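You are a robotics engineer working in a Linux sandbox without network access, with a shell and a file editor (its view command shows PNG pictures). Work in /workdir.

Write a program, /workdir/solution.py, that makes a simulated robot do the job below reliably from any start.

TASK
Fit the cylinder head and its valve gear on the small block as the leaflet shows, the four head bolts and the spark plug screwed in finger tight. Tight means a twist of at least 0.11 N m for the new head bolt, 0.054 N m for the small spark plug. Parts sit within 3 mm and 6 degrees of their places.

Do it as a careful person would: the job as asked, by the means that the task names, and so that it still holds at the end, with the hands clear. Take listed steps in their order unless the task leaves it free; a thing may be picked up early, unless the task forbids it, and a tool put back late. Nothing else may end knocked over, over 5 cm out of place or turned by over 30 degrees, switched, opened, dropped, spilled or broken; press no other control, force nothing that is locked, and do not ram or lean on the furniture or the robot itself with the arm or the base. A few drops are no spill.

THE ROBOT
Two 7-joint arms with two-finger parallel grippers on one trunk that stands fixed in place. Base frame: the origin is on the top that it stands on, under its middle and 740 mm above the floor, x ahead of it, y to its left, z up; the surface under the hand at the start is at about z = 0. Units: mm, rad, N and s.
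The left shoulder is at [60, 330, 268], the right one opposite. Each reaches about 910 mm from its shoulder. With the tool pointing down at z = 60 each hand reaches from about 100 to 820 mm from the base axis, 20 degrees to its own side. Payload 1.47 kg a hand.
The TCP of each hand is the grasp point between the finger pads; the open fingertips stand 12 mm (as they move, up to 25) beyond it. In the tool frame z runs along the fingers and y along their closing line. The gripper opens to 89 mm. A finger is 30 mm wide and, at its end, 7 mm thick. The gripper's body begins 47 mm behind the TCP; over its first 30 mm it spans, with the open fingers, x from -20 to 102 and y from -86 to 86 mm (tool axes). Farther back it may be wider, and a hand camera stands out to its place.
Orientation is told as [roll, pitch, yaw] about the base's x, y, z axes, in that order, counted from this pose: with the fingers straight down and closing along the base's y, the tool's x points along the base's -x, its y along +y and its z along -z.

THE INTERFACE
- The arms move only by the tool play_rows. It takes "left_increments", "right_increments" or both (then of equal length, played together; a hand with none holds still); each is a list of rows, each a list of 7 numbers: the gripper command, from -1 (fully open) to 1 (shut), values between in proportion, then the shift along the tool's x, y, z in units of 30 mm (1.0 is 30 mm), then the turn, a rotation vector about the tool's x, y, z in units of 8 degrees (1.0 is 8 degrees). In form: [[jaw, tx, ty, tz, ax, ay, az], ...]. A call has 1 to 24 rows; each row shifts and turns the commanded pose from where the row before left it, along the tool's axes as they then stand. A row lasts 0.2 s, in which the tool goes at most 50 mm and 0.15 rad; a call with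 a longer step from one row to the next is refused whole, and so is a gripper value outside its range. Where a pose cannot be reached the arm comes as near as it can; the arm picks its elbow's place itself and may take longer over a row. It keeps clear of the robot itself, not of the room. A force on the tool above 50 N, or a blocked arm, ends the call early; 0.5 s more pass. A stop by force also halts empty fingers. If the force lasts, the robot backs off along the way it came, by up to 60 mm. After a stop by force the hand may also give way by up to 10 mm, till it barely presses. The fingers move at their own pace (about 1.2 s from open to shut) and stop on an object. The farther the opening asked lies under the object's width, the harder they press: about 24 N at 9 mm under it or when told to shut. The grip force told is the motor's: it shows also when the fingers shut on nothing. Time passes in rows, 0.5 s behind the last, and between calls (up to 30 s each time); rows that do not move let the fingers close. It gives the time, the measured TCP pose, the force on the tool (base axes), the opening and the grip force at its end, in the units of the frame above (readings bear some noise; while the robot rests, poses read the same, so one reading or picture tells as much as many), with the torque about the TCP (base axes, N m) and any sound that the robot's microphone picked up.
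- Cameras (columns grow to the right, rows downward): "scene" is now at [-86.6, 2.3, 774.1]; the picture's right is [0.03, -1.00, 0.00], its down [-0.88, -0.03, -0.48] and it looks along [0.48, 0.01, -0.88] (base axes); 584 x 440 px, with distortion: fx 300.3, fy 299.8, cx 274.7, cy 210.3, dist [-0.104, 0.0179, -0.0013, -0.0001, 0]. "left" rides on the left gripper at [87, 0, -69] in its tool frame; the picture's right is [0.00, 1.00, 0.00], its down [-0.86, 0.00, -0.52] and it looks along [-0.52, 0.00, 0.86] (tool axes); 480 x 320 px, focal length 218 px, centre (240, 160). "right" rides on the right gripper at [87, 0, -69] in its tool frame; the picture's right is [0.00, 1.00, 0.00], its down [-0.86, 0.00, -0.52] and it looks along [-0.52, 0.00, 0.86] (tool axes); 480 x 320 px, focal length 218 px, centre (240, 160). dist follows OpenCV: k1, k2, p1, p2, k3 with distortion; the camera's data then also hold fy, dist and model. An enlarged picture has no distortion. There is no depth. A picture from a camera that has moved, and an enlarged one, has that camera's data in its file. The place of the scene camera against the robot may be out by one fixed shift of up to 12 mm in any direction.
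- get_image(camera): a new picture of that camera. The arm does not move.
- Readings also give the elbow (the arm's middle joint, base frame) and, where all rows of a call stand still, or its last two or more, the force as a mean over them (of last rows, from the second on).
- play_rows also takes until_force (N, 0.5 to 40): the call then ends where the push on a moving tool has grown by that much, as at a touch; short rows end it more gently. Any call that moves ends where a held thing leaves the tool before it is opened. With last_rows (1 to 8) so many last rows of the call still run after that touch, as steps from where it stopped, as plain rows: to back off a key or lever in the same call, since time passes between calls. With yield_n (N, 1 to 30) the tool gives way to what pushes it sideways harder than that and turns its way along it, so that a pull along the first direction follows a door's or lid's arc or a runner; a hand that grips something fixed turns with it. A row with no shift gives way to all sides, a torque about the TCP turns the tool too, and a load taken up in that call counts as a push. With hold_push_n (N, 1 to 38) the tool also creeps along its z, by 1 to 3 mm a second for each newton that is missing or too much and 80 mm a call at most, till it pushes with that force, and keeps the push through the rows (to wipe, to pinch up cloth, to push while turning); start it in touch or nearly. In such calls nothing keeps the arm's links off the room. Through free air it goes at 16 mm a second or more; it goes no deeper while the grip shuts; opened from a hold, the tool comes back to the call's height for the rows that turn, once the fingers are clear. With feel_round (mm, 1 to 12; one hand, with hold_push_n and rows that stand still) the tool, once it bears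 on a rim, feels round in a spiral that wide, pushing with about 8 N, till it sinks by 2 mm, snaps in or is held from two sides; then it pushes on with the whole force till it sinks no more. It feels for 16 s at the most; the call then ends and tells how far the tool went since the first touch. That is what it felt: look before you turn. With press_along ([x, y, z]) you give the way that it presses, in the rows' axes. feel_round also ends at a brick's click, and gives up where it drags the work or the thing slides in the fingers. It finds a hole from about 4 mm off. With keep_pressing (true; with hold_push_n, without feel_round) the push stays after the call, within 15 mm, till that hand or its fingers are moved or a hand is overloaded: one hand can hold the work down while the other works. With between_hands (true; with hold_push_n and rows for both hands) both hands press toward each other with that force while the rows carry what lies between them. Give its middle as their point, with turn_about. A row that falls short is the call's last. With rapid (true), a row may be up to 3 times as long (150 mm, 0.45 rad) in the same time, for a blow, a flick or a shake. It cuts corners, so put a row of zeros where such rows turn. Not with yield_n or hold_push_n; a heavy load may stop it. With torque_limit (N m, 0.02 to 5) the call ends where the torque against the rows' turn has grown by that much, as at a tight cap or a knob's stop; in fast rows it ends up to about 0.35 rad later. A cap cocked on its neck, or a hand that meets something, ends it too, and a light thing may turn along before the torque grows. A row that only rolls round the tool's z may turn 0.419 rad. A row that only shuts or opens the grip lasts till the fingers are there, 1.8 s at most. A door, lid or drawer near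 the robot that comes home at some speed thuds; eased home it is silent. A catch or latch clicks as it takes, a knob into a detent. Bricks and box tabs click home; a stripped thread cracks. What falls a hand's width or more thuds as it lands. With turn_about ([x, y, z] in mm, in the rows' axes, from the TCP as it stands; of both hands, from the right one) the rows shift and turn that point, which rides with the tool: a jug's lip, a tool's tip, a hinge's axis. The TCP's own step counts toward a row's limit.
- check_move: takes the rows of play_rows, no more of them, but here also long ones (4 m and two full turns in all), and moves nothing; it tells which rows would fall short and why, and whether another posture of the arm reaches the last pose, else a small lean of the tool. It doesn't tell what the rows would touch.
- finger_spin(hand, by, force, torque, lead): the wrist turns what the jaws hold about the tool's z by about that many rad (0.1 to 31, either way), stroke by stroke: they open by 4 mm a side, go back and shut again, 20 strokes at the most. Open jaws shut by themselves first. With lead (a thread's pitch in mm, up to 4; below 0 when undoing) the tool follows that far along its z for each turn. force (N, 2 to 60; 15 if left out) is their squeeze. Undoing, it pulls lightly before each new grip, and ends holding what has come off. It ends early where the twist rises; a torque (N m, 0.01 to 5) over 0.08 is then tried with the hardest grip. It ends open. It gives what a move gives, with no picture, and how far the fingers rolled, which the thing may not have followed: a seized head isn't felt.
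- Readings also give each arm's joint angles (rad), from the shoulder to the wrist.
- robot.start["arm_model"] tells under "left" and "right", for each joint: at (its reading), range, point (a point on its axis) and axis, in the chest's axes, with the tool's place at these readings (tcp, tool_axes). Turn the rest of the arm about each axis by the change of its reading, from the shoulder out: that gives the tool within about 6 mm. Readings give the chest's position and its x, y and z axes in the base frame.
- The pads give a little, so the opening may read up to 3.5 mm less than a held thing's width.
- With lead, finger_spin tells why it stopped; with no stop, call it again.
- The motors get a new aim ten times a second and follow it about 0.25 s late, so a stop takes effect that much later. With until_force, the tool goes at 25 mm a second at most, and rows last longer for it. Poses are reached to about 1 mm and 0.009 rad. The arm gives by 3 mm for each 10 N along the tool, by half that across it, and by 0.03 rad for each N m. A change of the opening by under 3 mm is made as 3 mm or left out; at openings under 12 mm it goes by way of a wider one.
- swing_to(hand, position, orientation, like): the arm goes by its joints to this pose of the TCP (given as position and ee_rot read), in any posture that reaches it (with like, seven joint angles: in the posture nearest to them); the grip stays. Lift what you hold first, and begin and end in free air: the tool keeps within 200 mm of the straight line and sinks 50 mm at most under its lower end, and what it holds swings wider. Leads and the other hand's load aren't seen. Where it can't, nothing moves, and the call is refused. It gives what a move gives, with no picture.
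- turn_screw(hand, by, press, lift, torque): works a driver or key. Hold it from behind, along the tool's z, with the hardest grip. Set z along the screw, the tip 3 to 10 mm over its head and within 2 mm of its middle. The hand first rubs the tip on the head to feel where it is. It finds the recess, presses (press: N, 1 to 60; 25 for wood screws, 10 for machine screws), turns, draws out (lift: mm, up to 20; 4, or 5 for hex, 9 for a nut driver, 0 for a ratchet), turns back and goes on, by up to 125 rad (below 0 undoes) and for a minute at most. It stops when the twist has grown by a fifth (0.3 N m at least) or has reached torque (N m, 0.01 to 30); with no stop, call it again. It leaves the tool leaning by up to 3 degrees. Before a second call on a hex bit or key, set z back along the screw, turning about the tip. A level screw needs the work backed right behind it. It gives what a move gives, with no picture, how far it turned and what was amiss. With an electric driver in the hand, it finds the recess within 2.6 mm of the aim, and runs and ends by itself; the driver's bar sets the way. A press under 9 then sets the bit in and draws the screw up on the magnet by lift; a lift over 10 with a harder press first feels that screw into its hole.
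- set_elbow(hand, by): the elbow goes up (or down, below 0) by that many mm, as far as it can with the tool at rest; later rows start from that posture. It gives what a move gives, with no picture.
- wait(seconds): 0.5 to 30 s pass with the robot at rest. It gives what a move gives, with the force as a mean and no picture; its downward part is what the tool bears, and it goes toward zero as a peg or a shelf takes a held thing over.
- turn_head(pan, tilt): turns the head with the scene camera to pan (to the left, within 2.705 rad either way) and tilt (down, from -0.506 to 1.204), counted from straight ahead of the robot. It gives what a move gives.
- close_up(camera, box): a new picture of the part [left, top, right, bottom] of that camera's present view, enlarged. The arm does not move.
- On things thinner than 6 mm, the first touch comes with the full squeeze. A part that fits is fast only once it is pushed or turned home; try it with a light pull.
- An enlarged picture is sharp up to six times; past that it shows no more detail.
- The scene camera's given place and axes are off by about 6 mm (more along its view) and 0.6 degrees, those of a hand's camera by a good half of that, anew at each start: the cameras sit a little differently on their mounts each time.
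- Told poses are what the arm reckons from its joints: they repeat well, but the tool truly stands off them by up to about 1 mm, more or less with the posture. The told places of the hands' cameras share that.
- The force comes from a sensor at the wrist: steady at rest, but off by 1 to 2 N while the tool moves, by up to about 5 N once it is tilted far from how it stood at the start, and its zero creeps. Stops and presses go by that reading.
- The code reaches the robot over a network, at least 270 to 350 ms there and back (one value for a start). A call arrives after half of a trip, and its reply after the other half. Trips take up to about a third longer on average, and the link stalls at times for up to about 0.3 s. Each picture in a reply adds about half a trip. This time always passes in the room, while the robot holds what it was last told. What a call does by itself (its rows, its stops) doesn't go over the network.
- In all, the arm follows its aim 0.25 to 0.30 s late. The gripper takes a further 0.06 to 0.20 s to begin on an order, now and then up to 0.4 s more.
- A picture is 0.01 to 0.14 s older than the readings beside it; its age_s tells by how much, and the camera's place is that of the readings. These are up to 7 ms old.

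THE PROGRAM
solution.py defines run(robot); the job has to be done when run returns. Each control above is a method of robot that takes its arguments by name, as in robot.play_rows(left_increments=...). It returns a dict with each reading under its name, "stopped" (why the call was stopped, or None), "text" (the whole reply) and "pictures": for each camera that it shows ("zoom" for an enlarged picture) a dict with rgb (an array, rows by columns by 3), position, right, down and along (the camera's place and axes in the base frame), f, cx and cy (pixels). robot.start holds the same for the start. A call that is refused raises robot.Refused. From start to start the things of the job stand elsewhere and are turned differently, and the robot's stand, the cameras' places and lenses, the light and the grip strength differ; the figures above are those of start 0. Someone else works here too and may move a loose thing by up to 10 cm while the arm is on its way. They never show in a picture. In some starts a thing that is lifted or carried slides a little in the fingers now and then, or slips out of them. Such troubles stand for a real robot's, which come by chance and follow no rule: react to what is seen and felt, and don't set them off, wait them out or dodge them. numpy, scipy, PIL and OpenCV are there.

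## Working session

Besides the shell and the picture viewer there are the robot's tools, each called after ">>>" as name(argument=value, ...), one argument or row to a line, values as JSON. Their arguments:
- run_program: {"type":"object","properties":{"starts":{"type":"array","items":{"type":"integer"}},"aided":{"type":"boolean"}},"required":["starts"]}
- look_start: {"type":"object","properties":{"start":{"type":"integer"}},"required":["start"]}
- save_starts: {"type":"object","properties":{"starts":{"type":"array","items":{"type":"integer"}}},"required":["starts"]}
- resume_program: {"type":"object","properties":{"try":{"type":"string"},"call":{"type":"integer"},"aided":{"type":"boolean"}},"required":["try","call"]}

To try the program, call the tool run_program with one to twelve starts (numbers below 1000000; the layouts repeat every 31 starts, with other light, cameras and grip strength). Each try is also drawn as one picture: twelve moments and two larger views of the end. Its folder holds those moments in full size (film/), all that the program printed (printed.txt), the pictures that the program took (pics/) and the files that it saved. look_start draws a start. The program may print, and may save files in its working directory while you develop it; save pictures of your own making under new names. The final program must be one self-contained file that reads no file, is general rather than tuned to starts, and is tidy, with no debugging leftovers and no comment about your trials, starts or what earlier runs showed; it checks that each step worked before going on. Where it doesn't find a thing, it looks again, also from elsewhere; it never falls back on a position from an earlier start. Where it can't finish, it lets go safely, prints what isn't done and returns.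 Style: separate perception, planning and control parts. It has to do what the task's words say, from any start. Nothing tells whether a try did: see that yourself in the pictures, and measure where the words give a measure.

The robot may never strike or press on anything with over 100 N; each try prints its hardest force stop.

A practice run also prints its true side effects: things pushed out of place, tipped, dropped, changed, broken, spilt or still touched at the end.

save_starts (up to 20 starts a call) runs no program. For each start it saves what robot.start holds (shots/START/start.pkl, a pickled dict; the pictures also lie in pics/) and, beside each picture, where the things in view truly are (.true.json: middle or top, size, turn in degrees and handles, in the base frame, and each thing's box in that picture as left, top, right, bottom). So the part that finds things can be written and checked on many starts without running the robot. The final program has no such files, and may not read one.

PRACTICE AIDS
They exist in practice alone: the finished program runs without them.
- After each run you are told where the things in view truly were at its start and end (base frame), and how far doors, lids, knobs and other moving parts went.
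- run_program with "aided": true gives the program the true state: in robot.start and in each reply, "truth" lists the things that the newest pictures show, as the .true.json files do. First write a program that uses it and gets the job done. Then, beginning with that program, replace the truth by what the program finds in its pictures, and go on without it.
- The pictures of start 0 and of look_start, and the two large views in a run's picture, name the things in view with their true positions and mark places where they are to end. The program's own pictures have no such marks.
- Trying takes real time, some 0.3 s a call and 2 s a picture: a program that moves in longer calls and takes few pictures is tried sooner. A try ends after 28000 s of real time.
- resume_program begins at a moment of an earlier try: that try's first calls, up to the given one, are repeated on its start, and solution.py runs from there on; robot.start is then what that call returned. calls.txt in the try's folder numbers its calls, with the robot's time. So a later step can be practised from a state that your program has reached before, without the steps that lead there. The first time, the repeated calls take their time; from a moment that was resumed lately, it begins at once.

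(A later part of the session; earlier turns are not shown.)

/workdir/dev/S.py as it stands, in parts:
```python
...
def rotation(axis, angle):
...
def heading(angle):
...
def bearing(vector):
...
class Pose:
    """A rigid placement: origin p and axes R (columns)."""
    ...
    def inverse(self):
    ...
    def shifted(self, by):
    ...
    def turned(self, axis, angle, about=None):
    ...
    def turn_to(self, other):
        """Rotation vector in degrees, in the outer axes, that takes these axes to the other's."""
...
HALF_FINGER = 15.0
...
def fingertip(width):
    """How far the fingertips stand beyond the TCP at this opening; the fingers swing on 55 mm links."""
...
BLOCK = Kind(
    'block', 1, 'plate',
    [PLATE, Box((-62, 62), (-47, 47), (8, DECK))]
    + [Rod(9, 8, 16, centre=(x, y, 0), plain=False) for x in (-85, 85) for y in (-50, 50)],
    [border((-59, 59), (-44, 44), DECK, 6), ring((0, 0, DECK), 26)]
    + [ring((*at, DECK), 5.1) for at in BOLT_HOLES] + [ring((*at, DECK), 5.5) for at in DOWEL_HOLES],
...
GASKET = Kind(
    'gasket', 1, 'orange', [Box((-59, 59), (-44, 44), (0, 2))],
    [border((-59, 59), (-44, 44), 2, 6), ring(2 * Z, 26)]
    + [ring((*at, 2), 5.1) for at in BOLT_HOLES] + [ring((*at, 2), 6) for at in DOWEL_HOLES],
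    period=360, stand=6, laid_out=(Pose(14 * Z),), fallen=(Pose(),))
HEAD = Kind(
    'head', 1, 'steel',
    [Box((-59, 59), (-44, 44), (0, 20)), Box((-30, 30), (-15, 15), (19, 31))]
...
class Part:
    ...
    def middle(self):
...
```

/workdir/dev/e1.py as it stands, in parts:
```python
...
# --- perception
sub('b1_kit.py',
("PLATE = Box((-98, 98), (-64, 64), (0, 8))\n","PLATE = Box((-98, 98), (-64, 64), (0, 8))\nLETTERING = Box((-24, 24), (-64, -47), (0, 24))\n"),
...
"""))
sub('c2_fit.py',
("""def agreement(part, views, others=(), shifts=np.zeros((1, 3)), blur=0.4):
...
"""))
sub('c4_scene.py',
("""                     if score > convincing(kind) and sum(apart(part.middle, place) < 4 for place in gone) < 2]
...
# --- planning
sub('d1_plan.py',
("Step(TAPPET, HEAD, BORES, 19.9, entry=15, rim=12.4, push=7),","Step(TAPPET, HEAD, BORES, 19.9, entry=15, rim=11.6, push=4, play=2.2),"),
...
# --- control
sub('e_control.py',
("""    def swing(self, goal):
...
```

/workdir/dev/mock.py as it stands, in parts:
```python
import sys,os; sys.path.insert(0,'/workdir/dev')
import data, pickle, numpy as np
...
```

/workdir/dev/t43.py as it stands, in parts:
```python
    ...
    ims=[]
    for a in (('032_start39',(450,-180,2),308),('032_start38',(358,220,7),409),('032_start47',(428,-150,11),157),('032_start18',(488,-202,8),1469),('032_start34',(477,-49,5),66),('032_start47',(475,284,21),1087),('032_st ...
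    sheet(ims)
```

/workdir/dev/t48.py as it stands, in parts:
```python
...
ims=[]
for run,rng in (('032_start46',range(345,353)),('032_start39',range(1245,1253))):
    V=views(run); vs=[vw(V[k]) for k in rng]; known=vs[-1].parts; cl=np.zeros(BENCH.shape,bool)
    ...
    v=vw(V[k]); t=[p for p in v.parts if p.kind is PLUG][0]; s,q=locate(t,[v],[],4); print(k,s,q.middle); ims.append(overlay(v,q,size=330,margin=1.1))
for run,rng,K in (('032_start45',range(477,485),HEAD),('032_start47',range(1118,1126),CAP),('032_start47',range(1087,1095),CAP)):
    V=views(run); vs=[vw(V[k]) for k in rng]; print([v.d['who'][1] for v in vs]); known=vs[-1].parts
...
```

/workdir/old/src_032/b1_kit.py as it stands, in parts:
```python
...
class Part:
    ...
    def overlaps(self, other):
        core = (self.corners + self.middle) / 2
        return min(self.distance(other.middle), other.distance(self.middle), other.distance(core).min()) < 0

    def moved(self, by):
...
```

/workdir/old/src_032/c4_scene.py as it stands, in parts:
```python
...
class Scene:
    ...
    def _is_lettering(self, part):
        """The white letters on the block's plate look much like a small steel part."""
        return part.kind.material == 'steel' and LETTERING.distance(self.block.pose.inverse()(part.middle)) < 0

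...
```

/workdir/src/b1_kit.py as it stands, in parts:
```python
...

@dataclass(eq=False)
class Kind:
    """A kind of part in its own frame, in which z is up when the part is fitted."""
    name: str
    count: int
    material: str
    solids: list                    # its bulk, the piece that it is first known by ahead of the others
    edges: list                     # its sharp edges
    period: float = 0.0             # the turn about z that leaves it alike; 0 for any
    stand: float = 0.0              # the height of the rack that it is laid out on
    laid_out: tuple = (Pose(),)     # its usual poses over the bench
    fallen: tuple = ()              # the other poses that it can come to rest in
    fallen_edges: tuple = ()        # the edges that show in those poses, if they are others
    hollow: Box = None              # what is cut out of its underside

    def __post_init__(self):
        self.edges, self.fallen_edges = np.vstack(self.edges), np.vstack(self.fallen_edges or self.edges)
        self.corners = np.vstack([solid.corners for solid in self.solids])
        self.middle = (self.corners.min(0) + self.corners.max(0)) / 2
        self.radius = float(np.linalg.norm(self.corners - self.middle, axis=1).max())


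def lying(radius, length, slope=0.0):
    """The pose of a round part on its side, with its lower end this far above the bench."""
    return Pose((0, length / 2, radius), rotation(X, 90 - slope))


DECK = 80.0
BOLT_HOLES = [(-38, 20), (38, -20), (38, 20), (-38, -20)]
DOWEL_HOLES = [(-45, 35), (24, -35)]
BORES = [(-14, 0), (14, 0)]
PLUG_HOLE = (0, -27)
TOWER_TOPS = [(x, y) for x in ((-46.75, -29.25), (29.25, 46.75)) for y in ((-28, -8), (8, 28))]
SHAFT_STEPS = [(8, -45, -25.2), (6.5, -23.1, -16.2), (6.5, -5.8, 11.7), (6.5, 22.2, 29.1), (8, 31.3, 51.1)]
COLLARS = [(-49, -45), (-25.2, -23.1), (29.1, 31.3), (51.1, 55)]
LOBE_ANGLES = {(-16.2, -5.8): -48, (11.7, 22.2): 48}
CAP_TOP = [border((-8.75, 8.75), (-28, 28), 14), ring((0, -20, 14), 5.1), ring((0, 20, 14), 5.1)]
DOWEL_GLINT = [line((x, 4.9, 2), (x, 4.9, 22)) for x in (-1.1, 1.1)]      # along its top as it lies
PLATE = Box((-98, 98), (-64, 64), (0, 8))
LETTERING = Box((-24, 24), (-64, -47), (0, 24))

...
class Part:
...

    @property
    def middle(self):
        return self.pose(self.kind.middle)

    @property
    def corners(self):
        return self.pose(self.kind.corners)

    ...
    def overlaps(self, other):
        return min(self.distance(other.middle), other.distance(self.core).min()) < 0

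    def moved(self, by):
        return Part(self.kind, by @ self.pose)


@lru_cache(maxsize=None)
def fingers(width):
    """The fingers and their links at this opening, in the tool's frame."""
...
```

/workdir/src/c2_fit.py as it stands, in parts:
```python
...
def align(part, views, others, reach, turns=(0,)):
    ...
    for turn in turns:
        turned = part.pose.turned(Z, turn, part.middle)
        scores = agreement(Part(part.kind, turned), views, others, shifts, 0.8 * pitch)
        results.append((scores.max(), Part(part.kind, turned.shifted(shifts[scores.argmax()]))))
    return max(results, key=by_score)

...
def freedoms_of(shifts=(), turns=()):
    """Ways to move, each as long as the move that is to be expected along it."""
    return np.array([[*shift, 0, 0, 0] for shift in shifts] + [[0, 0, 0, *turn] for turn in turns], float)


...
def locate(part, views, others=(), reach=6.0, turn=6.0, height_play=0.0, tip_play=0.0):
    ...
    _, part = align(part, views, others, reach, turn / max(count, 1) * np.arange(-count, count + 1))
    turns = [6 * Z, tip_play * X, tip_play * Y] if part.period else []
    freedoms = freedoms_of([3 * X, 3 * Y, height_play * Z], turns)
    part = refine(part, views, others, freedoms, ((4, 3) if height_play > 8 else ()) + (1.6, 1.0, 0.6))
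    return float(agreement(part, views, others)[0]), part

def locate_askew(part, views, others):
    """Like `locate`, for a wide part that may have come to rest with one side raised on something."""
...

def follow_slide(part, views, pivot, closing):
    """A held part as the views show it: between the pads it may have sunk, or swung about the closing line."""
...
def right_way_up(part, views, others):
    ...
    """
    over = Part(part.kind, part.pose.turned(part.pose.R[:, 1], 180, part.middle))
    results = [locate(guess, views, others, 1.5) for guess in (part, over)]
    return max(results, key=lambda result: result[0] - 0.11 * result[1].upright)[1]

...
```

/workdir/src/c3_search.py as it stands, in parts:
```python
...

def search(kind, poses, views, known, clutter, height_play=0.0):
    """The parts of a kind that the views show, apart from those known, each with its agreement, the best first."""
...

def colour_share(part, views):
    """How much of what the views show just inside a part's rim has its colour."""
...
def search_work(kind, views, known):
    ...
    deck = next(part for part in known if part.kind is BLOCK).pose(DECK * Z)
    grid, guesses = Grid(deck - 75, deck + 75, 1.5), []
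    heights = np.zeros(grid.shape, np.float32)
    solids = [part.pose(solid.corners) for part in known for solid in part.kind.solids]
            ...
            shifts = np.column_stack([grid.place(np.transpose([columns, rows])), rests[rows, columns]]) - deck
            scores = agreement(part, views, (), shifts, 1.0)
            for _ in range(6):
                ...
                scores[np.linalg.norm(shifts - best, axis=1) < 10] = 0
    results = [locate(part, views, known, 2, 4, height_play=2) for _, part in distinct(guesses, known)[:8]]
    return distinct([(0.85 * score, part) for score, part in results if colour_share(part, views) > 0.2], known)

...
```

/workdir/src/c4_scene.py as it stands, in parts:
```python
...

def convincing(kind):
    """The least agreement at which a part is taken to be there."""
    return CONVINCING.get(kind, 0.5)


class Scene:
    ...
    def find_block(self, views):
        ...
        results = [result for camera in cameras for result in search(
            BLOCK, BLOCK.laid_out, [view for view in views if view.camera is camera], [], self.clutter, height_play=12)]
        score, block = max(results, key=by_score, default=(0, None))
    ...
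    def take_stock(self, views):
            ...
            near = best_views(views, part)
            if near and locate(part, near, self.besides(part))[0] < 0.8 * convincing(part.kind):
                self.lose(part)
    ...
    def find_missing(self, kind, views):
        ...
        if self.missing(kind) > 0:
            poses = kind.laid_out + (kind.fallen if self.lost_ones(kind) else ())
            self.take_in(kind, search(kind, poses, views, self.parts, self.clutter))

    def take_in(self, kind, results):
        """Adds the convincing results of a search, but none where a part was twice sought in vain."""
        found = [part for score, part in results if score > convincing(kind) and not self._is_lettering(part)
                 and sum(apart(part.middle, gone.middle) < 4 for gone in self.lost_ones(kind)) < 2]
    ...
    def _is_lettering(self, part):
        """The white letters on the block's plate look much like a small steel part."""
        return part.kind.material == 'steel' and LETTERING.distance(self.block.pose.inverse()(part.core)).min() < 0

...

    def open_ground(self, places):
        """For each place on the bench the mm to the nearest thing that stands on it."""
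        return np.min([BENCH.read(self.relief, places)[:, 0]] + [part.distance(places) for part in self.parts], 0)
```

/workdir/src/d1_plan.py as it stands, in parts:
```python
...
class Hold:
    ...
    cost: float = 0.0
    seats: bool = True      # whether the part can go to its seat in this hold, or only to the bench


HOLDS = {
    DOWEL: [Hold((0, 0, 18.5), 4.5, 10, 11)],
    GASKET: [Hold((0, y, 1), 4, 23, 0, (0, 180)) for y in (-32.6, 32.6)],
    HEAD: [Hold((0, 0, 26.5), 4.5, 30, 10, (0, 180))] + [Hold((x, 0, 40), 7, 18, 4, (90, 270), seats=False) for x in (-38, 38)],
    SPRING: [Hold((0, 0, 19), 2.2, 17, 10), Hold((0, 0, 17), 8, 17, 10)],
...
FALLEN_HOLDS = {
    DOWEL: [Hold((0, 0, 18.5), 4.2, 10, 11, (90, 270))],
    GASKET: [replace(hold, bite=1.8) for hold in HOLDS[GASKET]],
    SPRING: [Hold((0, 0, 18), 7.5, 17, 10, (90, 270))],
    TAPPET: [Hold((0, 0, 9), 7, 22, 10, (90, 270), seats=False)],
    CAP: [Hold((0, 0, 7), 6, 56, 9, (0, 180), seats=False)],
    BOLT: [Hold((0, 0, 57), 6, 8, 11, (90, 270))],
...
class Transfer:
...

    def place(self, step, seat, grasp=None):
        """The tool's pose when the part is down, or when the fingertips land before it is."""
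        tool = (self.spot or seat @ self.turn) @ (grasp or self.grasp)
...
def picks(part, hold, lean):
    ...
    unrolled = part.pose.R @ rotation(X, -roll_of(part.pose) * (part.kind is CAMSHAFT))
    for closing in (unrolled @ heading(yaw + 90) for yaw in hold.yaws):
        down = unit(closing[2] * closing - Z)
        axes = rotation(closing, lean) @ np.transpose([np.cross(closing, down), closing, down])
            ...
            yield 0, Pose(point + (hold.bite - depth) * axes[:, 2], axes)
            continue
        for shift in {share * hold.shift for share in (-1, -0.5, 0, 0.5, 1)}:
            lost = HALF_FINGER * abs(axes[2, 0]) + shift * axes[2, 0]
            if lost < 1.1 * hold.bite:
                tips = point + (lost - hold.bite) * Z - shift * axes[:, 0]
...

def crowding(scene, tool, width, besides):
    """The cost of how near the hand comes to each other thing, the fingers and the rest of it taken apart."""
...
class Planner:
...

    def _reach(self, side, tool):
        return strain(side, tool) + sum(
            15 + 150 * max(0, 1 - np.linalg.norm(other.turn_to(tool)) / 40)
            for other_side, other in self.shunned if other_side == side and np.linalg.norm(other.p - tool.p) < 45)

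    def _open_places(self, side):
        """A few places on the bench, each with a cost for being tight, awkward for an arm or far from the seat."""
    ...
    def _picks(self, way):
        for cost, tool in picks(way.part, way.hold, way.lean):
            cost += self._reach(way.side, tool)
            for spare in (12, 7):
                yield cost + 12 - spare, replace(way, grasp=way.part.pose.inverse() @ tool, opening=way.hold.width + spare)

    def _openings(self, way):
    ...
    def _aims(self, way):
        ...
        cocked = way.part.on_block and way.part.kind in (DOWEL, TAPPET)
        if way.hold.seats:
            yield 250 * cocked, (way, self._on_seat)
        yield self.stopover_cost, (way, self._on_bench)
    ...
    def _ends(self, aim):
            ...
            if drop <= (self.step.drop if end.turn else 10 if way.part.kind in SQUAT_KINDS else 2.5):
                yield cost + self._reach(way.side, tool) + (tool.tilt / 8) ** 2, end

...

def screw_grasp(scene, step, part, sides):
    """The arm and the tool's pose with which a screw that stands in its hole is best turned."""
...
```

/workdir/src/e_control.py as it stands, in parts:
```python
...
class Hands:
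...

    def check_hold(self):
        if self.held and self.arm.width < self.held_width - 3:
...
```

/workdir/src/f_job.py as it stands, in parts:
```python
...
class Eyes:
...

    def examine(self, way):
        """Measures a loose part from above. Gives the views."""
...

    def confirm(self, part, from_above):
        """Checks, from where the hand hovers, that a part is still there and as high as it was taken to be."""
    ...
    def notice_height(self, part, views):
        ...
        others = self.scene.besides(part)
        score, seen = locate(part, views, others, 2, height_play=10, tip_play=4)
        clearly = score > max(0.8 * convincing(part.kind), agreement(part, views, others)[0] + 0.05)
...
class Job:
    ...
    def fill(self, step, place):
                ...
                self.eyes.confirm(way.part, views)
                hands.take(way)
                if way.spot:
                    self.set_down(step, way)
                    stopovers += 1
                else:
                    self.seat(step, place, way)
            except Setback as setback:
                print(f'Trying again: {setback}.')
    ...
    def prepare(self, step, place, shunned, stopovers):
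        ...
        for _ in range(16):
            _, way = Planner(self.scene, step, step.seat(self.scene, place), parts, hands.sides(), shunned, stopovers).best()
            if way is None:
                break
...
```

View /workdir/pics/m.png

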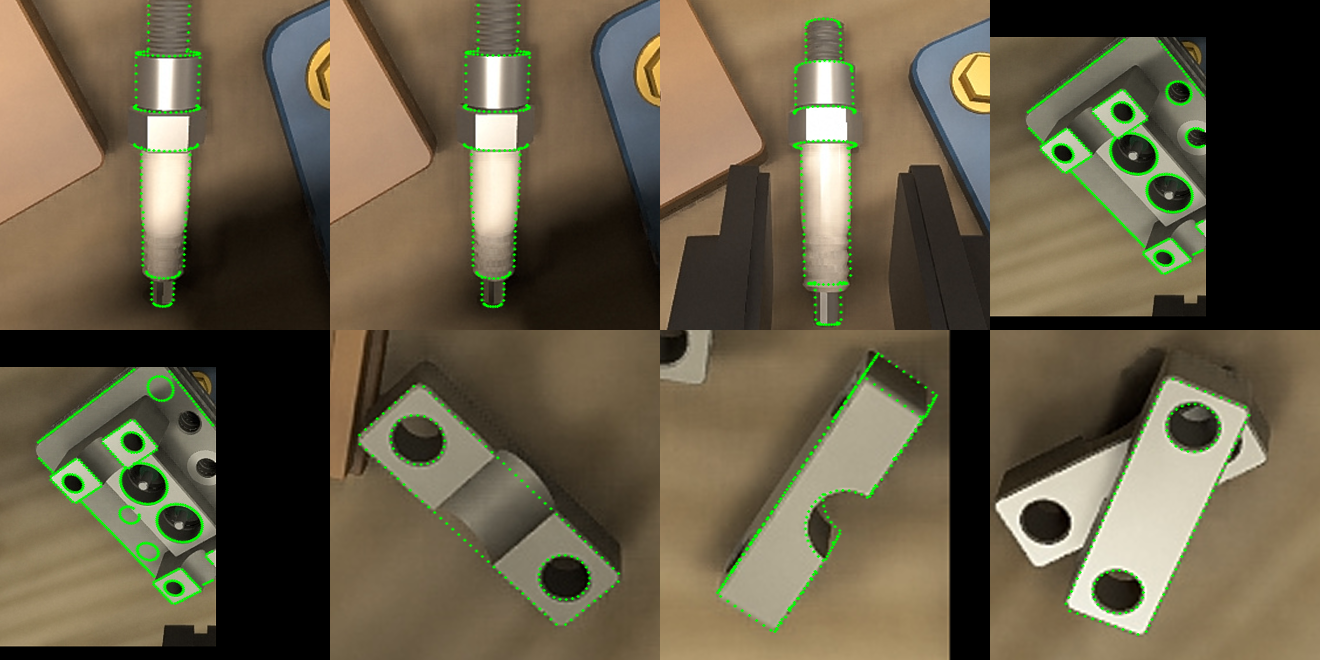

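```bash
cd /workdir; python3 - <<'E'
import sys; sys.path.insert(0,'/workdir/dev'); from ed import *
between('c2_fit.py','def locate_askew(','def follow_slide(','''def locate_fallen(part, views, others, reach, turn):
    """Like `locate`, for a part that may also have come to rest on something, or with one side raised."""
    score, part = locate(part, views, others, reach, turn)
    guesses, size = [part], part.kind.radius
    for angle in range(0, 360, 45):
        tipped = Part(part.kind, part.pose.turned(heading(angle), 6 + 120 / size, part.middle))
        guesses.append(tipped.moved(Pose((part.corners[:, 2].min() - tipped.corners[:, 2].min()) * Z)))
    aligned = sorted((align(guess, views, others, 8 + size / 6, (-5, 0, 5)) for guess in guesses), key=by_score)
    askew = [locate(guess, views, others, 3, 3, height_play=10, tip_play=5) for _, guess in aligned[-3:]]
    possible = [(better - 0.1, other) for better, other in askew if other.corners[:, 2].min() > -3]
    return max([(score, part), *possible], key=by_score)


''')
sub('c2_fit.py',
("""    turns = [6 * Z, tip_play * X, tip_play * Y] if part.period else []
    freedoms = freedoms_of([3 * X, 3 * Y, height_play * Z], turns)
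""","""    freedoms = freedoms_of([3 * X, 3 * Y, height_play * Z], [6 * Z * bool(part.period), tip_play * X, tip_play * Y])
"""),
("""    return np.array([[*shift, 0, 0, 0] for shift in shifts] + [[0, 0, 0, *turn] for turn in turns], float)
""","""    freedoms = np.array([[*shift, 0, 0, 0] for shift in shifts] + [[0, 0, 0, *turn] for turn in turns], float)
    return freedoms[freedoms.any(1)]
"""))
between('c3_search.py','def search(kind','def colour_share(','''def search(kind, views, known, clutter, fallen=False):
    """The parts of a kind that the views show, apart from those known, each with its agreement, the best first."""
    results, reach = [], 5 + kind.radius / 10
    for pose in kind.laid_out + (kind.fallen if fallen else ()):
        guesses = likely_places(Part(kind, pose), views, known, clutter, kind.count + int(2 + 80 / kind.radius))
        for rank, guess in enumerate(resting(guess, known) for guess in guesses):
            near = best_views(views, guess)
            turn = 30 if guess.period == 60 else 90 if guess.on_side and kind.radius < 15 else 8
            for flip in ((0, 180) if guess.period == 360 else (0,)) if near else ():
                part = Part(kind, guess.pose.turned(Z, flip, guess.middle))
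                if fallen and rank <= kind.count and not part.on_stand:
                    score, part = locate_fallen(part, near, known, reach, turn)
                else:
                    score, part = locate(part, near, known, reach, turn, height_play=12 * (kind is BLOCK))
                results.append((score * min(1, 1.5 * sum(share_in_sight(part, view, known) for view in near)), part))
    return distinct(results, known)


''')
sub('c3_search.py',
("    grid, guesses = Grid(deck - 75, deck + 75, 1.5), []\n","    grid, guesses = Grid(deck - 75, deck + 75, max(1.5, kind.radius / 20)), []\n"),
("scores = agreement(part, views, (), shifts, 1.0)","scores = agreement(part, views, (), shifts, grid.pitch / 1.5)"),
("    results = [locate(part, views, known, 2, 4, height_play=2) for _, part in distinct(guesses, known)[:8]]\n",
"""    if kind in WIDE_KINDS:
        results = [locate_fallen(part, views, known, 5, 4) for _, part in sorted(guesses, key=by_score)[-6:]]
    else:
        results = [locate(part, views, known, 2, 4, height_play=2) for _, part in distinct(guesses, known)[:8]]
"""))
sub('c4_scene.py',
('''def convincing(kind):
    """The least agreement at which a part is taken to be there."""
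    return CONVINCING.get(kind, 0.5)
''','''def convincing(part):
    """The least agreement at which a part is taken to be there. On its side, its flanks mirror the bench."""
    return CONVINCING.get(part.kind, 0.5) * (0.85 if part.on_side else 1)
'''),
("BLOCK, BLOCK.laid_out, [view for view in views if view.camera is camera], [], self.clutter, height_play=12)]","BLOCK, [view for view in views if view.camera is camera], [], self.clutter)]"),
("0.8 * convincing(part.kind)","0.8 * convincing(part)"),
("""            poses = kind.laid_out + (kind.fallen if self.lost_ones(kind) else ())
            self.take_in(kind, search(kind, poses, views, self.parts, self.clutter))
""","""            self.take_in(kind, search(kind, views, self.parts, self.clutter, fallen=bool(self.lost_ones(kind))))
"""),
("score > convincing(kind)","score > convincing(part)"))
s=open('/workdir/src/f_job.py').read().replace('convincing(part.kind)','convincing(part)').replace("height_play=10, tip_play=4)","height_play=10, tip_play=4 * bool(part.period))")
open('/workdir/src/f_job.py','w').write(s)
E
cat > dev/t49.py <<'E'
from t43 import *
ims=[]
for run,last,K in (('032_start34',402,HEAD),('032_start34',496,HEAD),('032_start43',118,GASKET),('032_start18',1441,GASKET),('032_start45',487,HEAD)):
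    V=views(run); vs=[vw(V[k]) for k in range(last-2,last+1)]; known=vs[-1].parts; t0=time.time()
    R=search_work(K,vs,known); print(run,[v.d['who'][1] for v in vs],[(round(s,2),p.middle.round(1),round(p.pose.tilt),round(p.pose.yaw)) for s,p in R],round(time.time()-t0),[(t['centre'],t['tilt'],t['yaw']) for t in vs[-1].d['truth'] if NAMES[K.name]==t['name']])
    ims.append(overlay(vs[1],R[0][1],size=330) if R else cv2.resize(bgr(vs[1]),(330,330)))
sheet(ims)
E
/usr/bin/time -v python3 dev/t49.py 2>&1 | grep -v "^\s" ; 
```

```text
bash: line 361: /usr/bin/time: No such file or directory
```

View /workdir/pics/m.png

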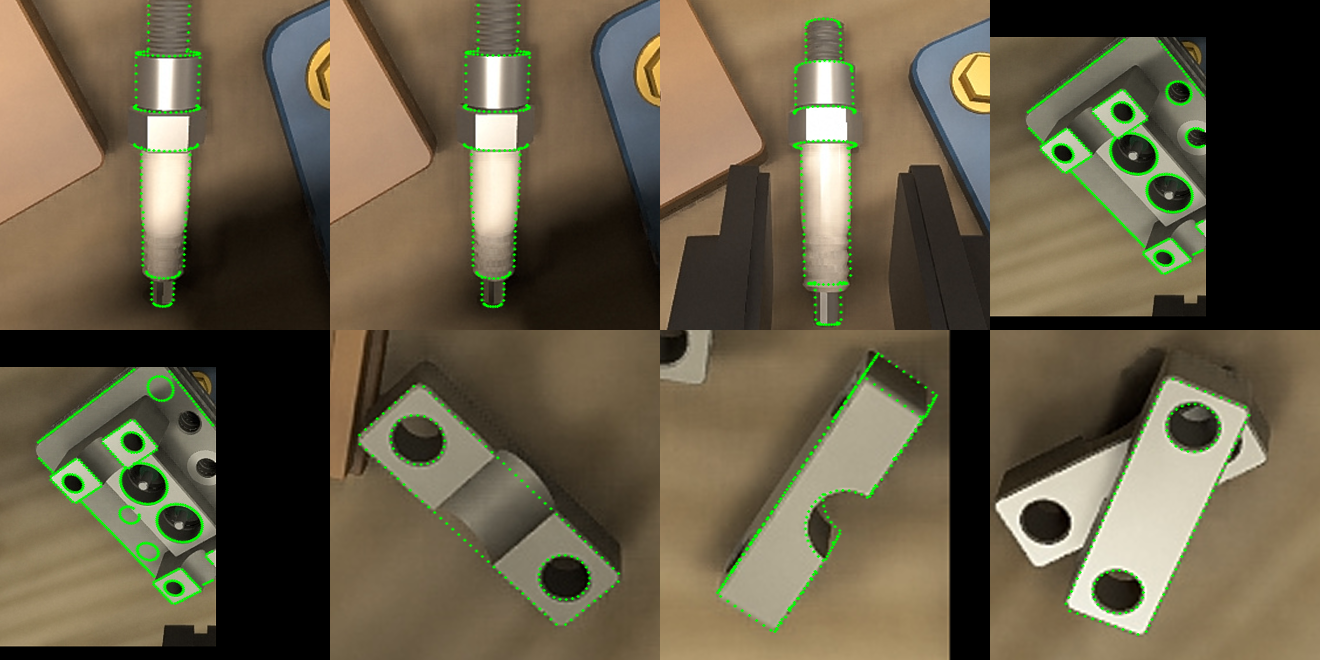

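```bash
cd /workdir; echo "import resource; print('MB',resource.getrusage(0).ru_maxrss//1000)" >> dev/t49.py; python3 dev/t49.py
```

```text
032_start34 ['seek_on_work', 'seek_on_work', 'seek_on_work'] [(0.65, array([314. ,  21.7, 104.9]), 0, -77)] 19 []
032_start34 ['seek_on_work', 'seek_on_work', 'seek_on_work'] [(0.55, array([314.6,  21.2, 104.8]), 1, 103)] 19 []
032_start43 ['seek_on_work', 'seek_on_work', 'seek_on_work'] [(0.67, array([339.7,  85.6,  92.4]), 10, -88)] 16 [([339.0, 85.0, 92.0], 10, -89.0)]
032_start18 ['seek_on_work', 'seek_on_work', 'seek_on_work'] [(0.18, array([301.3,   9.8,  81. ]), 0, 179)] 16 [([324.0, 82.0, 63.0], 61, -47.0)]
032_start45 ['seek_on_work', 'seek_on_work', 'seek_on_work'] [(0.11, array([283.4, -74.2, 115. ]), 0, 179)] 21 []
MB 356
```

View /workdir/pics/m.png

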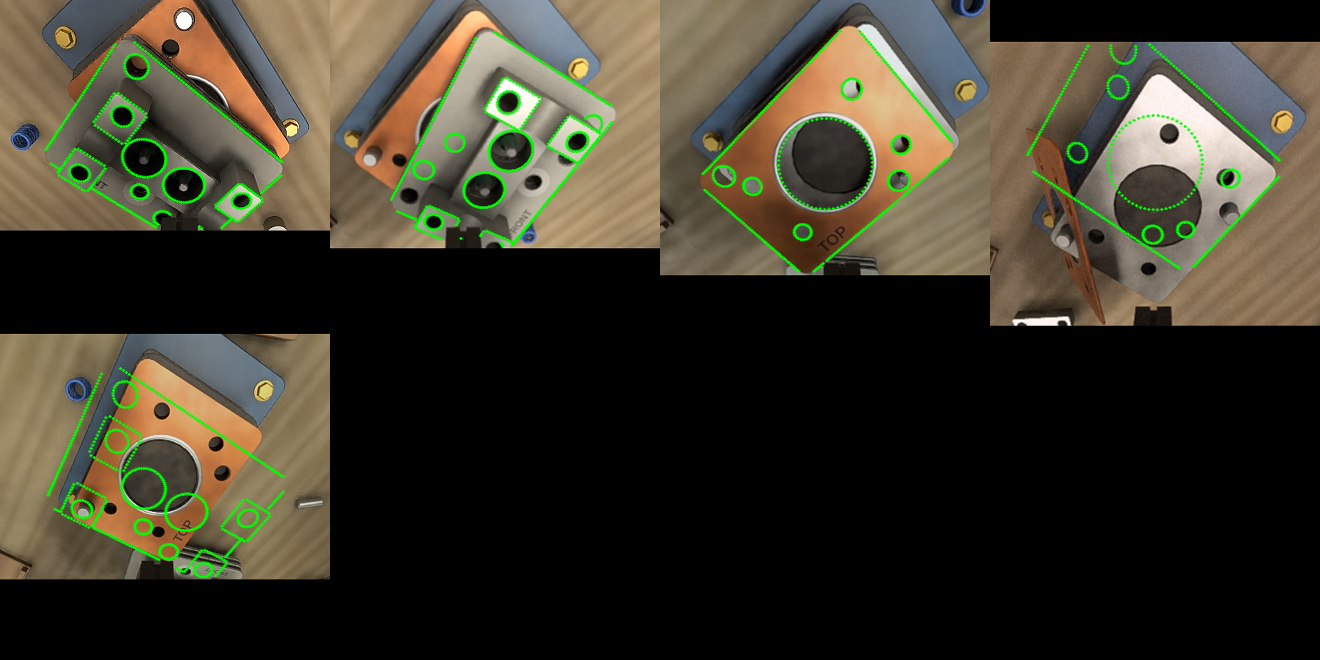

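```bash
cd /workdir; python3 - <<'E'
import sys; sys.path.insert(0,'/workdir/dev'); from ed import *
sub('b1_kit.py',
("""        return min(self.distance(other.middle), other.distance(self.core).min()) < 0
""","""        core = (self.corners + self.middle) / 2
        return min(self.distance(other.middle), other.distance(self.middle), other.distance(core).min()) < 0
"""),
("""    @property
    def core(self):
        \"\"\"Its middle, and the points halfway from there to its corners.\"\"\"
        return (np.vstack([self.middle, self.corners]) + self.middle) / 2

""",""),
("""    def moved(self, by):
        return Part(self.kind, by @ self.pose)
""","""    def moved(self, by):
        return Part(self.kind, by @ self.pose)

    def turned(self, axis, angle):
        return Part(self.kind, self.pose.turned(axis, angle, self.middle))
"""))
sub('c4_scene.py',("LETTERING.distance(self.block.pose.inverse()(part.core)).min() < 0","LETTERING.distance(self.block.pose.inverse()(part.middle)) < 0"),
('''    def open_ground(self, places):
        """For each place on the bench the mm to the nearest thing that stands on it."""
        return np.min([BENCH.read(self.relief, places)[:, 0]] + [part.distance(places) for part in self.parts], 0)
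''','''    def open_ground(self, places, besides=()):
        """For each place on the bench the mm to the nearest thing that stands on it."""
        rooms = [part.distance(places) for part in self.besides(*besides)]
        return np.min([BENCH.read(self.relief, places)[:, 0], *rooms], 0)
'''))
sub('c2_fit.py',
("""        turned = part.pose.turned(Z, turn, part.middle)
        scores = agreement(Part(part.kind, turned), views, others, shifts, 0.8 * pitch)
        results.append((scores.max(), Part(part.kind, turned.shifted(shifts[scores.argmax()]))))
""","""        turned = part.turned(Z, turn)
        scores = agreement(turned, views, others, shifts, 0.8 * pitch)
        results.append((scores.max(), turned.moved(Pose(shifts[scores.argmax()]))))
"""),
("""    for angle in range(0, 360, 45):
        tipped = Part(part.kind, part.pose.turned(heading(angle), 6 + 120 / size, part.middle))
""","""    for tipped in (part.turned(heading(angle), 6 + 120 / size) for angle in range(0, 360, 45)):
"""),
("""    over = Part(part.kind, part.pose.turned(part.pose.R[:, 1], 180, part.middle))
    results = [locate(guess, views, others, 1.5) for guess in (part, over)]
""","""    results = [locate(guess, views, others, 1.5) for guess in (part, part.turned(part.pose.R[:, 1], 180))]
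"""))
sub('c3_search.py',
("part = Part(kind, guess.pose.turned(Z, flip, guess.middle))","part = guess.turned(Z, flip)"),
("""in sorted(guesses, key=by_score)[-6:]]
""","""in sorted(guesses, key=by_score)[-6:]]
        results += [locate_fallen(part.turned(part.pose.R[:, 2], 180), views, known, 2, 2) for _, part in results]
"""))
sub('d1_plan.py',
("""    seats: bool = True      # whether the part can go to its seat in this hold, or only to the bench
""","""    seats: bool = True      # whether the part can go to its seat in this hold, or only to the bench
    endwise: bool = False   # whether the fingers close along its z, and not across it at one of the yaws

    @property
    def closings(self):
        return np.array([Z, -Z] if self.endwise else [heading(yaw + 90) for yaw in self.yaws])
"""),
("""    DOWEL: [Hold((0, 0, 18.5), 4.2, 10, 11, (90, 270))],
""","""    DOWEL: [Hold((0, 0, 18.5), 4.2, 10, 11, (90, 270)), Hold((0, 0, 12), 4.2, 24, 12, seats=False, endwise=True)],
"""),
("""    SPRING: [Hold((0, 0, 18), 7.5, 17, 10, (90, 270))],
    TAPPET: [Hold((0, 0, 9), 7, 22, 10, (90, 270), seats=False)],
""","""    SPRING: [Hold((0, 0, 18), 7.5, 17, 10, (90, 270)), Hold((0, 0, 11), 7, 21, 10, seats=False, endwise=True)],
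    TAPPET: [Hold((0, 0, 9), 7, 22, 10, (90, 270), seats=False), Hold((0, 0, 8), 7, 16, 8, seats=False, endwise=True)],
"""),
("""    for closing in (unrolled @ heading(yaw + 90) for yaw in hold.yaws):
""","""    closings = hold.closings @ unrolled.T
    for closing in closings[abs(closings[:, 2]) < 0.6]:
"""),
("""    def place(self, step, seat, grasp=None):
""","""    @property
    def can_seat(self):
        from_above = self.part.kind is CAMSHAFT or -self.grasp.R[2, 2] > np.cos(np.radians(STEEPEST_LEAN))
        return self.hold.seats and from_above

    def place(self, step, seat, grasp=None):
"""),
("""    def _reach(self, side, tool):
        return strain(side, tool) + sum(
            15 + 150 * max(0, 1 - np.linalg.norm(other.turn_to(tool)) / 40)
            for other_side, other in self.shunned if other_side == side and np.linalg.norm(other.p - tool.p) < 45)

""",""),
("def crowding(",'''def effort(side, tool, shunned):
    """The strain of a pose, and more where it is like one of the (side, pose) pairs that did not work."""
    return strain(side, tool) + sum(
        15 + 150 * max(0, 1 - np.linalg.norm(other.turn_to(tool)) / 40)
        for other_side, other in shunned if other_side == side and np.linalg.norm(other.p - tool.p) < 45)


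def crowding('''),
("""            cost += self._reach(way.side, tool)
            for spare in (12, 7):
                yield cost + 12 - spare, replace(way, grasp=way.part.pose.inverse() @ tool, opening=way.hold.width + spare)
""","""            way = replace(way, grasp=way.part.pose.inverse() @ tool)
            if way.can_seat or np.isfinite(self.stopover_cost):
                cost += effort(way.side, tool, self.shunned)
                for spare in (12, 7):
                    yield cost + 12 - spare, replace(way, opening=way.hold.width + spare)
"""),
("""        if way.hold.seats:
            yield 250""","""        if way.can_seat:
            yield 250"""),
("cost + self._reach(way.side, tool) + (tool.tilt","cost + effort(way.side, tool, self.shunned) + (tool.tilt"),
("def screw_grasp(",'''@dataclass
class Drag:
    """A way to slide a part out of a tight place, under the shut fingertips."""
    side: str
    part: Part
    pick: Pose              # the tool as it touches the part
    by: np.ndarray
    opening: int = 0


def plan_drag(scene, part, sides, shunned):
    """The easiest drag to more room. A round part goes along its axis, or it would roll out from under the fingers."""
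    column = part.middle + np.outer(np.arange(0, 30, 0.5), Z)
    top = column[part.distance(column) < 0.3][-1]
    rolls = part.on_side and part.kind is not CAP

    def room(by):
        return scene.open_ground(part.corners + by, [part]).min()

    def strokes(_):
        now = room(0)
        for angle in bearing(part.pose.R[:, 2]) + np.array([0, 180]) if rolls else range(0, 360, 20):
            for length in range(10, 171, 10):
                then = room(length * heading(angle))
                if then < min(now, 2) - 4:
                    break
                if then > now + 8:
                    yield length / 4 + 4 * max(0, 30 - then), length * heading(angle)

    def touches(by):
        for side, yaw, lean, shift in product(sides, range(0, 360, 30), LEANS[:5], (-10, 0, 10)):
            axes = Pose.tool(top, yaw) @ Pose(R=rotation(Y, lean))
            tool = axes @ Pose((-shift, 0, -fingertip(0)))
            if axes([[side * HALF_FINGER - shift, 0, 0] for side in (-1, 1)])[:, 2].min() > part.middle[2]:
                cost = sides[side] + (lean / 4) ** 2 + (shift / 3) ** 2 + strain(side, tool.shifted(by))
                yield cost + effort(side, tool, shunned), Drag(side, part, tool, by)

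    def passages(drag):
        yield sum(crowding(scene, drag.pick.shifted(share * drag.by), 0, [part]) for share in (0, 0.3, 0.6, 1)) / 2, drag

    return cheapest(strokes, touches, passages)[1]


def plan_move(scene, step, seat, parts, sides, shunned, stopovers):
    """The best transfer or, where the fingers have no room round a part on the bench, a drag."""
    _, way = Planner(scene, step, seat, parts, sides, shunned, stopovers).best()
    if way and crowding(scene, way.pick, way.opening, [way.part]) < 200:
        return way
    drags = (plan_drag(scene, part, sides, shunned) for part in parts if not (part.on_stand or part.on_block))
    return next(filter(None, drags), way)


def screw_grasp('''))
sub('e_control.py',
("    def check_hold(self):",'''    def drag(self, way):
        """Sets the shut fingertips on a part from where the hand hovers, and slides it along."""
        arm = self.arm
        arm.settle(way.pick.shifted(self.HOVER * Z))
        arm.move(way.pick.shifted(5 * Z), step=5, until_force=6)
        touching = abs(self.lower(way.pick.shifted(-2 * Z), push=5) - 2) < 4
        start = arm.aim.shifted(-1.5 * Z)
        if touching:
            arm.move(start, start.shifted(way.by), step=5, until_force=18)
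        way.part.pose = way.part.pose.shifted((arm.pose.p - start.p) * [1, 1, 0])
        arm.rise(self.HOVER, step=12)
        if not touching:
            raise Setback('the fingers met something', way.pick)

    def check_hold(self):'''))
sub('f_job.py',
("""                hands.take(way)
                if way.spot:
                    self.set_down(step, way)
                    stopovers += 1
                else:
                    self.seat(step, place, way)
""","""                if isinstance(way, Drag):
                    hands.drag(way)
                elif way.spot:
                    hands.take(way)
                    self.set_down(step, way)
                    stopovers += 1
                else:
                    hands.take(way)
                    self.seat(step, place, way)
"""),
("""            _, way = Planner(self.scene, step, step.seat(self.scene, place), parts, hands.sides(), shunned, stopovers).best()
""","""            way = plan_move(self.scene, step, step.seat(self.scene, place), parts, hands.sides(), shunned, stopovers)
"""),
("""                continue
            goal = way.place(""","""                continue
            if isinstance(way, Drag):
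                return way, views
            goal = way.place("""))
between('f_job.py','    def examine(self, way):','    def confirm(','''    def study_fallen(self, part, views):
        """Measures, from above and from two more sides, how a part lies that may have fallen. Tells whether it is there."""
        yaw, others = self.hands.arm.pose.yaw, self.scene.besides(part)
        views = self.look_at(part, yaw - 60, lean=28) + self.look_at(part, yaw + 60, lean=28) + views
        score, seen = locate_fallen(part, views, others, 8, 12)
        if score > convincing(part):
            part.pose = (right_way_up(seen, views[-1:], others) if part.kind.hollow and not part.on_side else seen).pose
        return score > convincing(part)

    def examine(self, way):
        """Measures a loose part from above. Gives the views."""
        part = way.part
        views = self.look_at(part, way.pick.yaw)
        if not views:
            raise Setback(f'no view of the {part.kind.name}', way.pick)
        fallen = self.scene.lost_ones(part.kind) and not (part.on_stand or part.on_block)
        if not (self.study_fallen(part, views) if fallen else self.sight(part, views, 8)) and not part.on_block:
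            self.scene.lose(part)
            self.seek(part.kind, part.middle)
            raise Setback(f'the {part.kind.name} is not where it was')
        if part.kind is CAMSHAFT:
            self.study_shaft(part, views)
        return views

''')
E
cat dev/t13.py | head -40; cat dev/mock.py
```

```text
import sys; sys.path.insert(0,'/workdir/dev')
from data import *
from S import *
import S
def scene_of(s):
    f=f'/tmp/scene{s}.pkl'
    sc=Scene()
    if os.path.exists(f):
        b,l,sc.clutter,sc.relief=pickle.load(open(f,'rb')); sc.block=mkpart(b); sc.loose=[mkpart(x) for x in l]; return sc
    d=calibrated(s); sc.find_block(d['views']); sc.take_stock(d['views'])
    dp=lambda p:(p.kind.name,p.pose.p,p.pose.R)
    pickle.dump((dp(sc.block),[dp(p) for p in sc.loose],sc.clutter,sc.relief),open(f,'wb'))
    for p in sc.loose:
        tr=[np.array(x['centre']) for x in d['truth'] if NAMES[p.kind.name] in x['name']]
        if len(tr)>=p.kind.count and min(apart(p.middle,c) for c in tr)>3: print('WRONG',p.kind.name,p.middle)
    return sc
last=[0]
def cheap(*stages):
    from heapq import heappop,heappush
    queue, serial = [(0.0, 0, 0, None)], 0
    while queue:
        cost, _, depth, choice = heappop(queue)
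        if depth == len(stages): last[0]=cost; return choice
        for extra, option in stages[depth](choice):
            if np.isfinite(extra): serial += 1; heappush(queue, (cost + extra, serial, depth + 1, option))

if __name__=='__main__':
  for s in map(int,sys.argv[1:]):
    t=time.time(); sc=scene_of(s); print('==',s,len(sc.loose),sc.block.pose.p.round(),f'{time.time()-t:.0f}s'); side='left'; row=''
    for step in STEPS:
        for place in step.places:
            for n in range(3):
                t=time.time(); seat=step.seat(sc,place)
                last[0],w=Planner(sc,step,seat,sc.loose_ones(step.kind),{x:8*(x!=side) for x in SIDE_SIGN},[],n).best()
                if w is None: print('NO WAY',step.kind.name); sc.fitted.append(Part(step.kind,seat)); break
                side=w.side; pl=w.place(step,seat); dt=time.time()-t
                if last[0]>60 or w.lean or dt>4: print(f'  {step.kind.name} {side} cost{last[0]:.0f} d{apart(w.part.middle,SHOULDER[side]):.0f} lean{w.lean} hold{holds_of(w.part).index(w.hold)} open{w.opening} pick s{strain(side,w.pick):.0f} c{crowding(sc,w.pick,w.opening,[w.part]):.0f} place s{strain(side,pl):.0f} c{crowding(sc,pl.shifted(2*Z),w.hold.width+6,[w.part]):.0f} t{pl.tilt:.0f}',w.spot and w.spot.p,f'{dt:.1f}s')
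                else: row+=f' {step.kind.name[:3]}{side[0].upper()}{last[0]:.0f}'
                if w.spot: w.part.pose=w.spot; continue
                sc.loose.remove(w.part); sc.fitted.append(Part(step.kind,seat@w.turn)); break
import sys,os; sys.path.insert(0,'/workdir/dev')
import data, pickle, numpy as np
from scipy.spatial.transform import Rotation
data.build(os.environ.get('TAIL','/workdir/dev/x_log.py'),'/tmp/M.py'); sys.path.insert(0,'/tmp'); os.makedirs('/tmp/mock',exist_ok=True); os.chdir('/tmp/mock')
import M
K={k.name:k for k in (M.BLOCK,*M.LOOSE_KINDS)}; mk=lambda t:M.Part(K[t[0]],M.Pose(t[1],t[2]))
b,l,cl,rel=pickle.load(open(f'/tmp/scene{sys.argv[1]}.pkl','rb'))
class Robot:
    class Refused(Exception): pass
    def __init__(s):
        s.P={'left':M.Pose.tool((317,44,374),0),'right':M.Pose.tool((403,-227,288),0)}; s.w={'left':88.7,'right':88.7}; s.t=0; s.start=s.rd()
    def rd(s,stopped=None):
        d=dict(clock=s.t,stopped=stopped,text='',pictures={})
        for k,p in s.P.items():
            d.update({k+'_position':p.p,k+'_ee_rot':Rotation.from_matrix(p.R@M.TOOL_DOWN).as_euler('xyz'),k+'_grip_width':s.w[k],k+'_force':[0,0,0],k+'_joint angles':[0]*6+[np.radians(M.wrist_twist(k,p))*M.SIDE_SIGN[k]]})
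        return d
    def play_rows(s,**k):
        side='left' if 'left_increments' in k else 'right'; rows=k[side+'_increments']; assert 1<=len(rows)<=24
        for r in rows:
            assert np.linalg.norm(r[1:4])*30<=50 and np.linalg.norm(r[4:])*8<=8.6,r
            s.P[side]=s.P[side]@M.Pose(np.array(r[1:4])*30,M.rotation(np.array(r[4:])*8,1)); s.t+=.2
            w=(1-r[0])/2*88.7; f=sys._getframe(); 
            if w<1:
                while f and f.f_code.co_name!='take': f=f.f_back
                if f: s.w[side]=f.f_locals['way'].hold.width
            else: s.w[side]=w
        if 'hold_push_n' in k:
            f=sys._getframe()
            while f and 'goal' not in f.f_locals: f=f.f_back
            s.P[side]=f.f_locals['goal']
        return s.rd()
    def check_move(s,**k): return s.rd()
    def set_elbow(s,**k): return s.rd()
    def swing_to(s,hand,position,orientation,like): s.P[hand]=M.Pose.tool(position,np.degrees(orientation[2])); return s.rd()
    def finger_spin(s,hand,**k): s.P[hand]=s.P[hand].shifted(-7.5*M.Z); return s.rd('the twist at the wrist rose to the torque asked for')
    def close_up(s,camera,box):
        e=s.P[camera]@M.HAND_CAMERA; k=480/(box[2]-box[0]); d=s.rd()
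        d['pictures']['zoom']=dict(rgb=np.full((320,480,3),120,np.uint8),f=218*k,cx=(240-box[0])*k,cy=(160-box[1])*k,position=e.p,right=e.R[:,0],down=e.R[:,1],along=e.R[:,2]); return d
M.locate=lambda part,*a,**k:(1.0,M.Part(part.kind,part.pose)); M.read_roll=lambda s,*a:s.pose; M.calibrate=lambda c,v,b:M.Part(b.kind,b.pose)
def fb(s,v): s.block=mk(b); s.clutter=cl
def ts(s,v):
    s.loose=[mk(x) for x in l]
    if len(sys.argv)>2:
        c=s.loose_ones(M.CAMSHAFT)[0]; c.pose=c.pose@M.Pose(R=M.rotation(M.X,float(sys.argv[2])))
M.Scene.find_block=fb; M.Scene.take_stock=ts; M.Scene.map_heights=lambda s,v:setattr(s,'relief',rel)
M.run(Robot())
```

```bash
cd /workdir; python3 - <<'E'
import sys; sys.path.insert(0,'/workdir/dev'); from ed import *
sub('d1_plan.py',("axes([[side * HALF_FINGER - shift, 0, 0] for side in (-1, 1)])","axes([[end - shift, 0, 0] for end in (-HALF_FINGER, HALF_FINGER)])"))
E
cat > dev/t50.py <<'E'
from sw import *
def scene_at(run,n):
    f=f'/tmp/sc_{run}.pkl'
    if not os.path.exists(f):
        vs,tr,block,V=sweep_of(run); sc=Scene(); sc.block=block; sc.take_stock(vs); pickle.dump((sc.clutter,sc.relief),open(f,'wb'))
    V=views(run); sc=Scene(); sc.clutter,sc.relief=pickle.load(open(f,'rb')); ps=vw(V[n]).parts
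    sc.block=ps[0]; sc.fitted=[p for p in ps[1:] if p.on_block]; sc.loose=[p for p in ps[1:] if not p.on_block]
    return sc,V
def say(sc,step,part,place=None,n=0):
    t=time.time(); seat=step.seat(sc,place or step.places[-1]); w=plan_move(sc,step,seat,[part],{'left':0,'right':8},[],n)
    if w is None: print('  none',f'{time.time()-t:.0f}s')
    elif isinstance(w,Drag): print('  drag',w.side,w.by.round(),'tilt',round(w.pick.tilt),'crowd',round(crowding(sc,w.pick,0,[part])),f'{time.time()-t:.0f}s')
    else: print('  way',w.side,'hold',holds_of(part).index(w.hold),'lean',w.lean,'crowd',round(crowding(sc,w.pick,w.opening,[part])),w.spot and (w.spot.p.round(),round(w.spot.tilt)),f'{time.time()-t:.0f}s')
    return w
if __name__=='__main__':
  for run,n,K,rng in (('032_start39',316,WASHER,None),('032_start38',417,BOLT,None),('032_start47',465,TAPPET,None),('032_start18',1478,SPRING,None),('032_start38',119,SPRING,None),('032_start34',76,DOWEL,range(65,73)),('032_start45',485,HEAD,range(477,485)),('032_start43',118,GASKET,-1),('032_start34',402,HEAD,-1))[int(sys.argv[1])::2]:
    if run=='032_start39': 
        sc,V=scene_at(run,315); sc.loose.append(Part(WASHER,Pose((450,-180,0))))
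    else: sc,V=scene_at(run,n)
    if rng==-1: sc.lost=[Part(K,Pose())]; sc.take_in(K,search_work(K,[vw(V[k]) for k in range(n-2,n+1)],sc.parts))
    elif rng: sc.lost=[Part(K,Pose())]; sc.find_missing(K,[vw(V[k]) for k in rng])
    part=sc.loose_ones(K)[-1]; step=next(s for s in STEPS if s.kind is K); print(run,K.name,part.middle.round(),round(part.pose.tilt))
    for i in range(4):
        w=say(sc,step,part,n=i)
        if w is None: break
        if isinstance(w,Drag): part.pose=part.pose.shifted(w.by)
        elif w.spot: part.pose=w.spot
        else: break
E
python3 dev/data.py dev/x_log.py; python3 -c "import sys; sys.path.insert(0,'dev'); import data"; (python3 dev/t50.py 0 > /tmp/a.txt 2>&1 & sleep 2; python3 dev/t50.py 1 > /tmp/b.txt 2>&1; wait); cat /tmp/a.txt /tmp/b.txt
```

```text
032_start39 washer [ 450. -180.    2.] 0
  drag left [12. 69.  0.] tilt 0 crowd 245 29s
  way left hold 1 lean 0 crowd 54 None 2s
032_start47 tappet [ 428. -150.   11.] 90
  drag left [-50.   2.   0.] tilt 0 crowd 1 10s
  way left hold 0 lean 24 crowd 32 (array([180.,  60.,   0.]), 0) 10s
  way left hold 0 lean 0 crowd 0 None 1s
032_start38 spring [150. 414.   9.] 90
  way left hold 1 lean -24 crowd 8 (array([150.,  55.,   8.]), 90) 6s
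  way left hold 0 lean 45 crowd 92 (array([160., -60.,   0.]), 0) 9s
  way left hold 0 lean 0 crowd 0 None 1s
032_start45 head [197.  47.  31.] 12
  way left hold 0 lean 0 crowd 0 None 0s
032_start34 head [314.  22. 105.] 1
  way left hold 0 lean 0 crowd 0 None 0s
032_start38 bolt [359. 219.   8.] 86
  none 0s
032_start18 spring [ 489. -201.    9.] 90
  way left hold 1 lean 0 crowd 11 (array([170.,  14.,   8.]), 90) 10s
  way left hold 1 lean 0 crowd 8 (array([170., -55.,   8.]), 90) 11s
  way right hold 0 lean 45 crowd 12 (array([ 300., -120.,    0.]), 0) 10s
  way left hold 0 lean 0 crowd 0 None 1s
032_start34 dowel [475. -48.   5.] 90
  way right hold 1 lean 0 crowd 37 (array([448.,  20.,   5.]), 90) 2s
  way left hold 1 lean 0 crowd 14 (array([ 272., -120.,    5.]), 90) 4s
  way right hold 0 lean 45 crowd 144 (array([460.,   0.,   0.]), 0) 5s
  way left hold 0 lean 0 crowd 0 None 0s
032_start43 gasket [340.  86.  92.] 10
  way left hold 0 lean 0 crowd 0 None 0s
```

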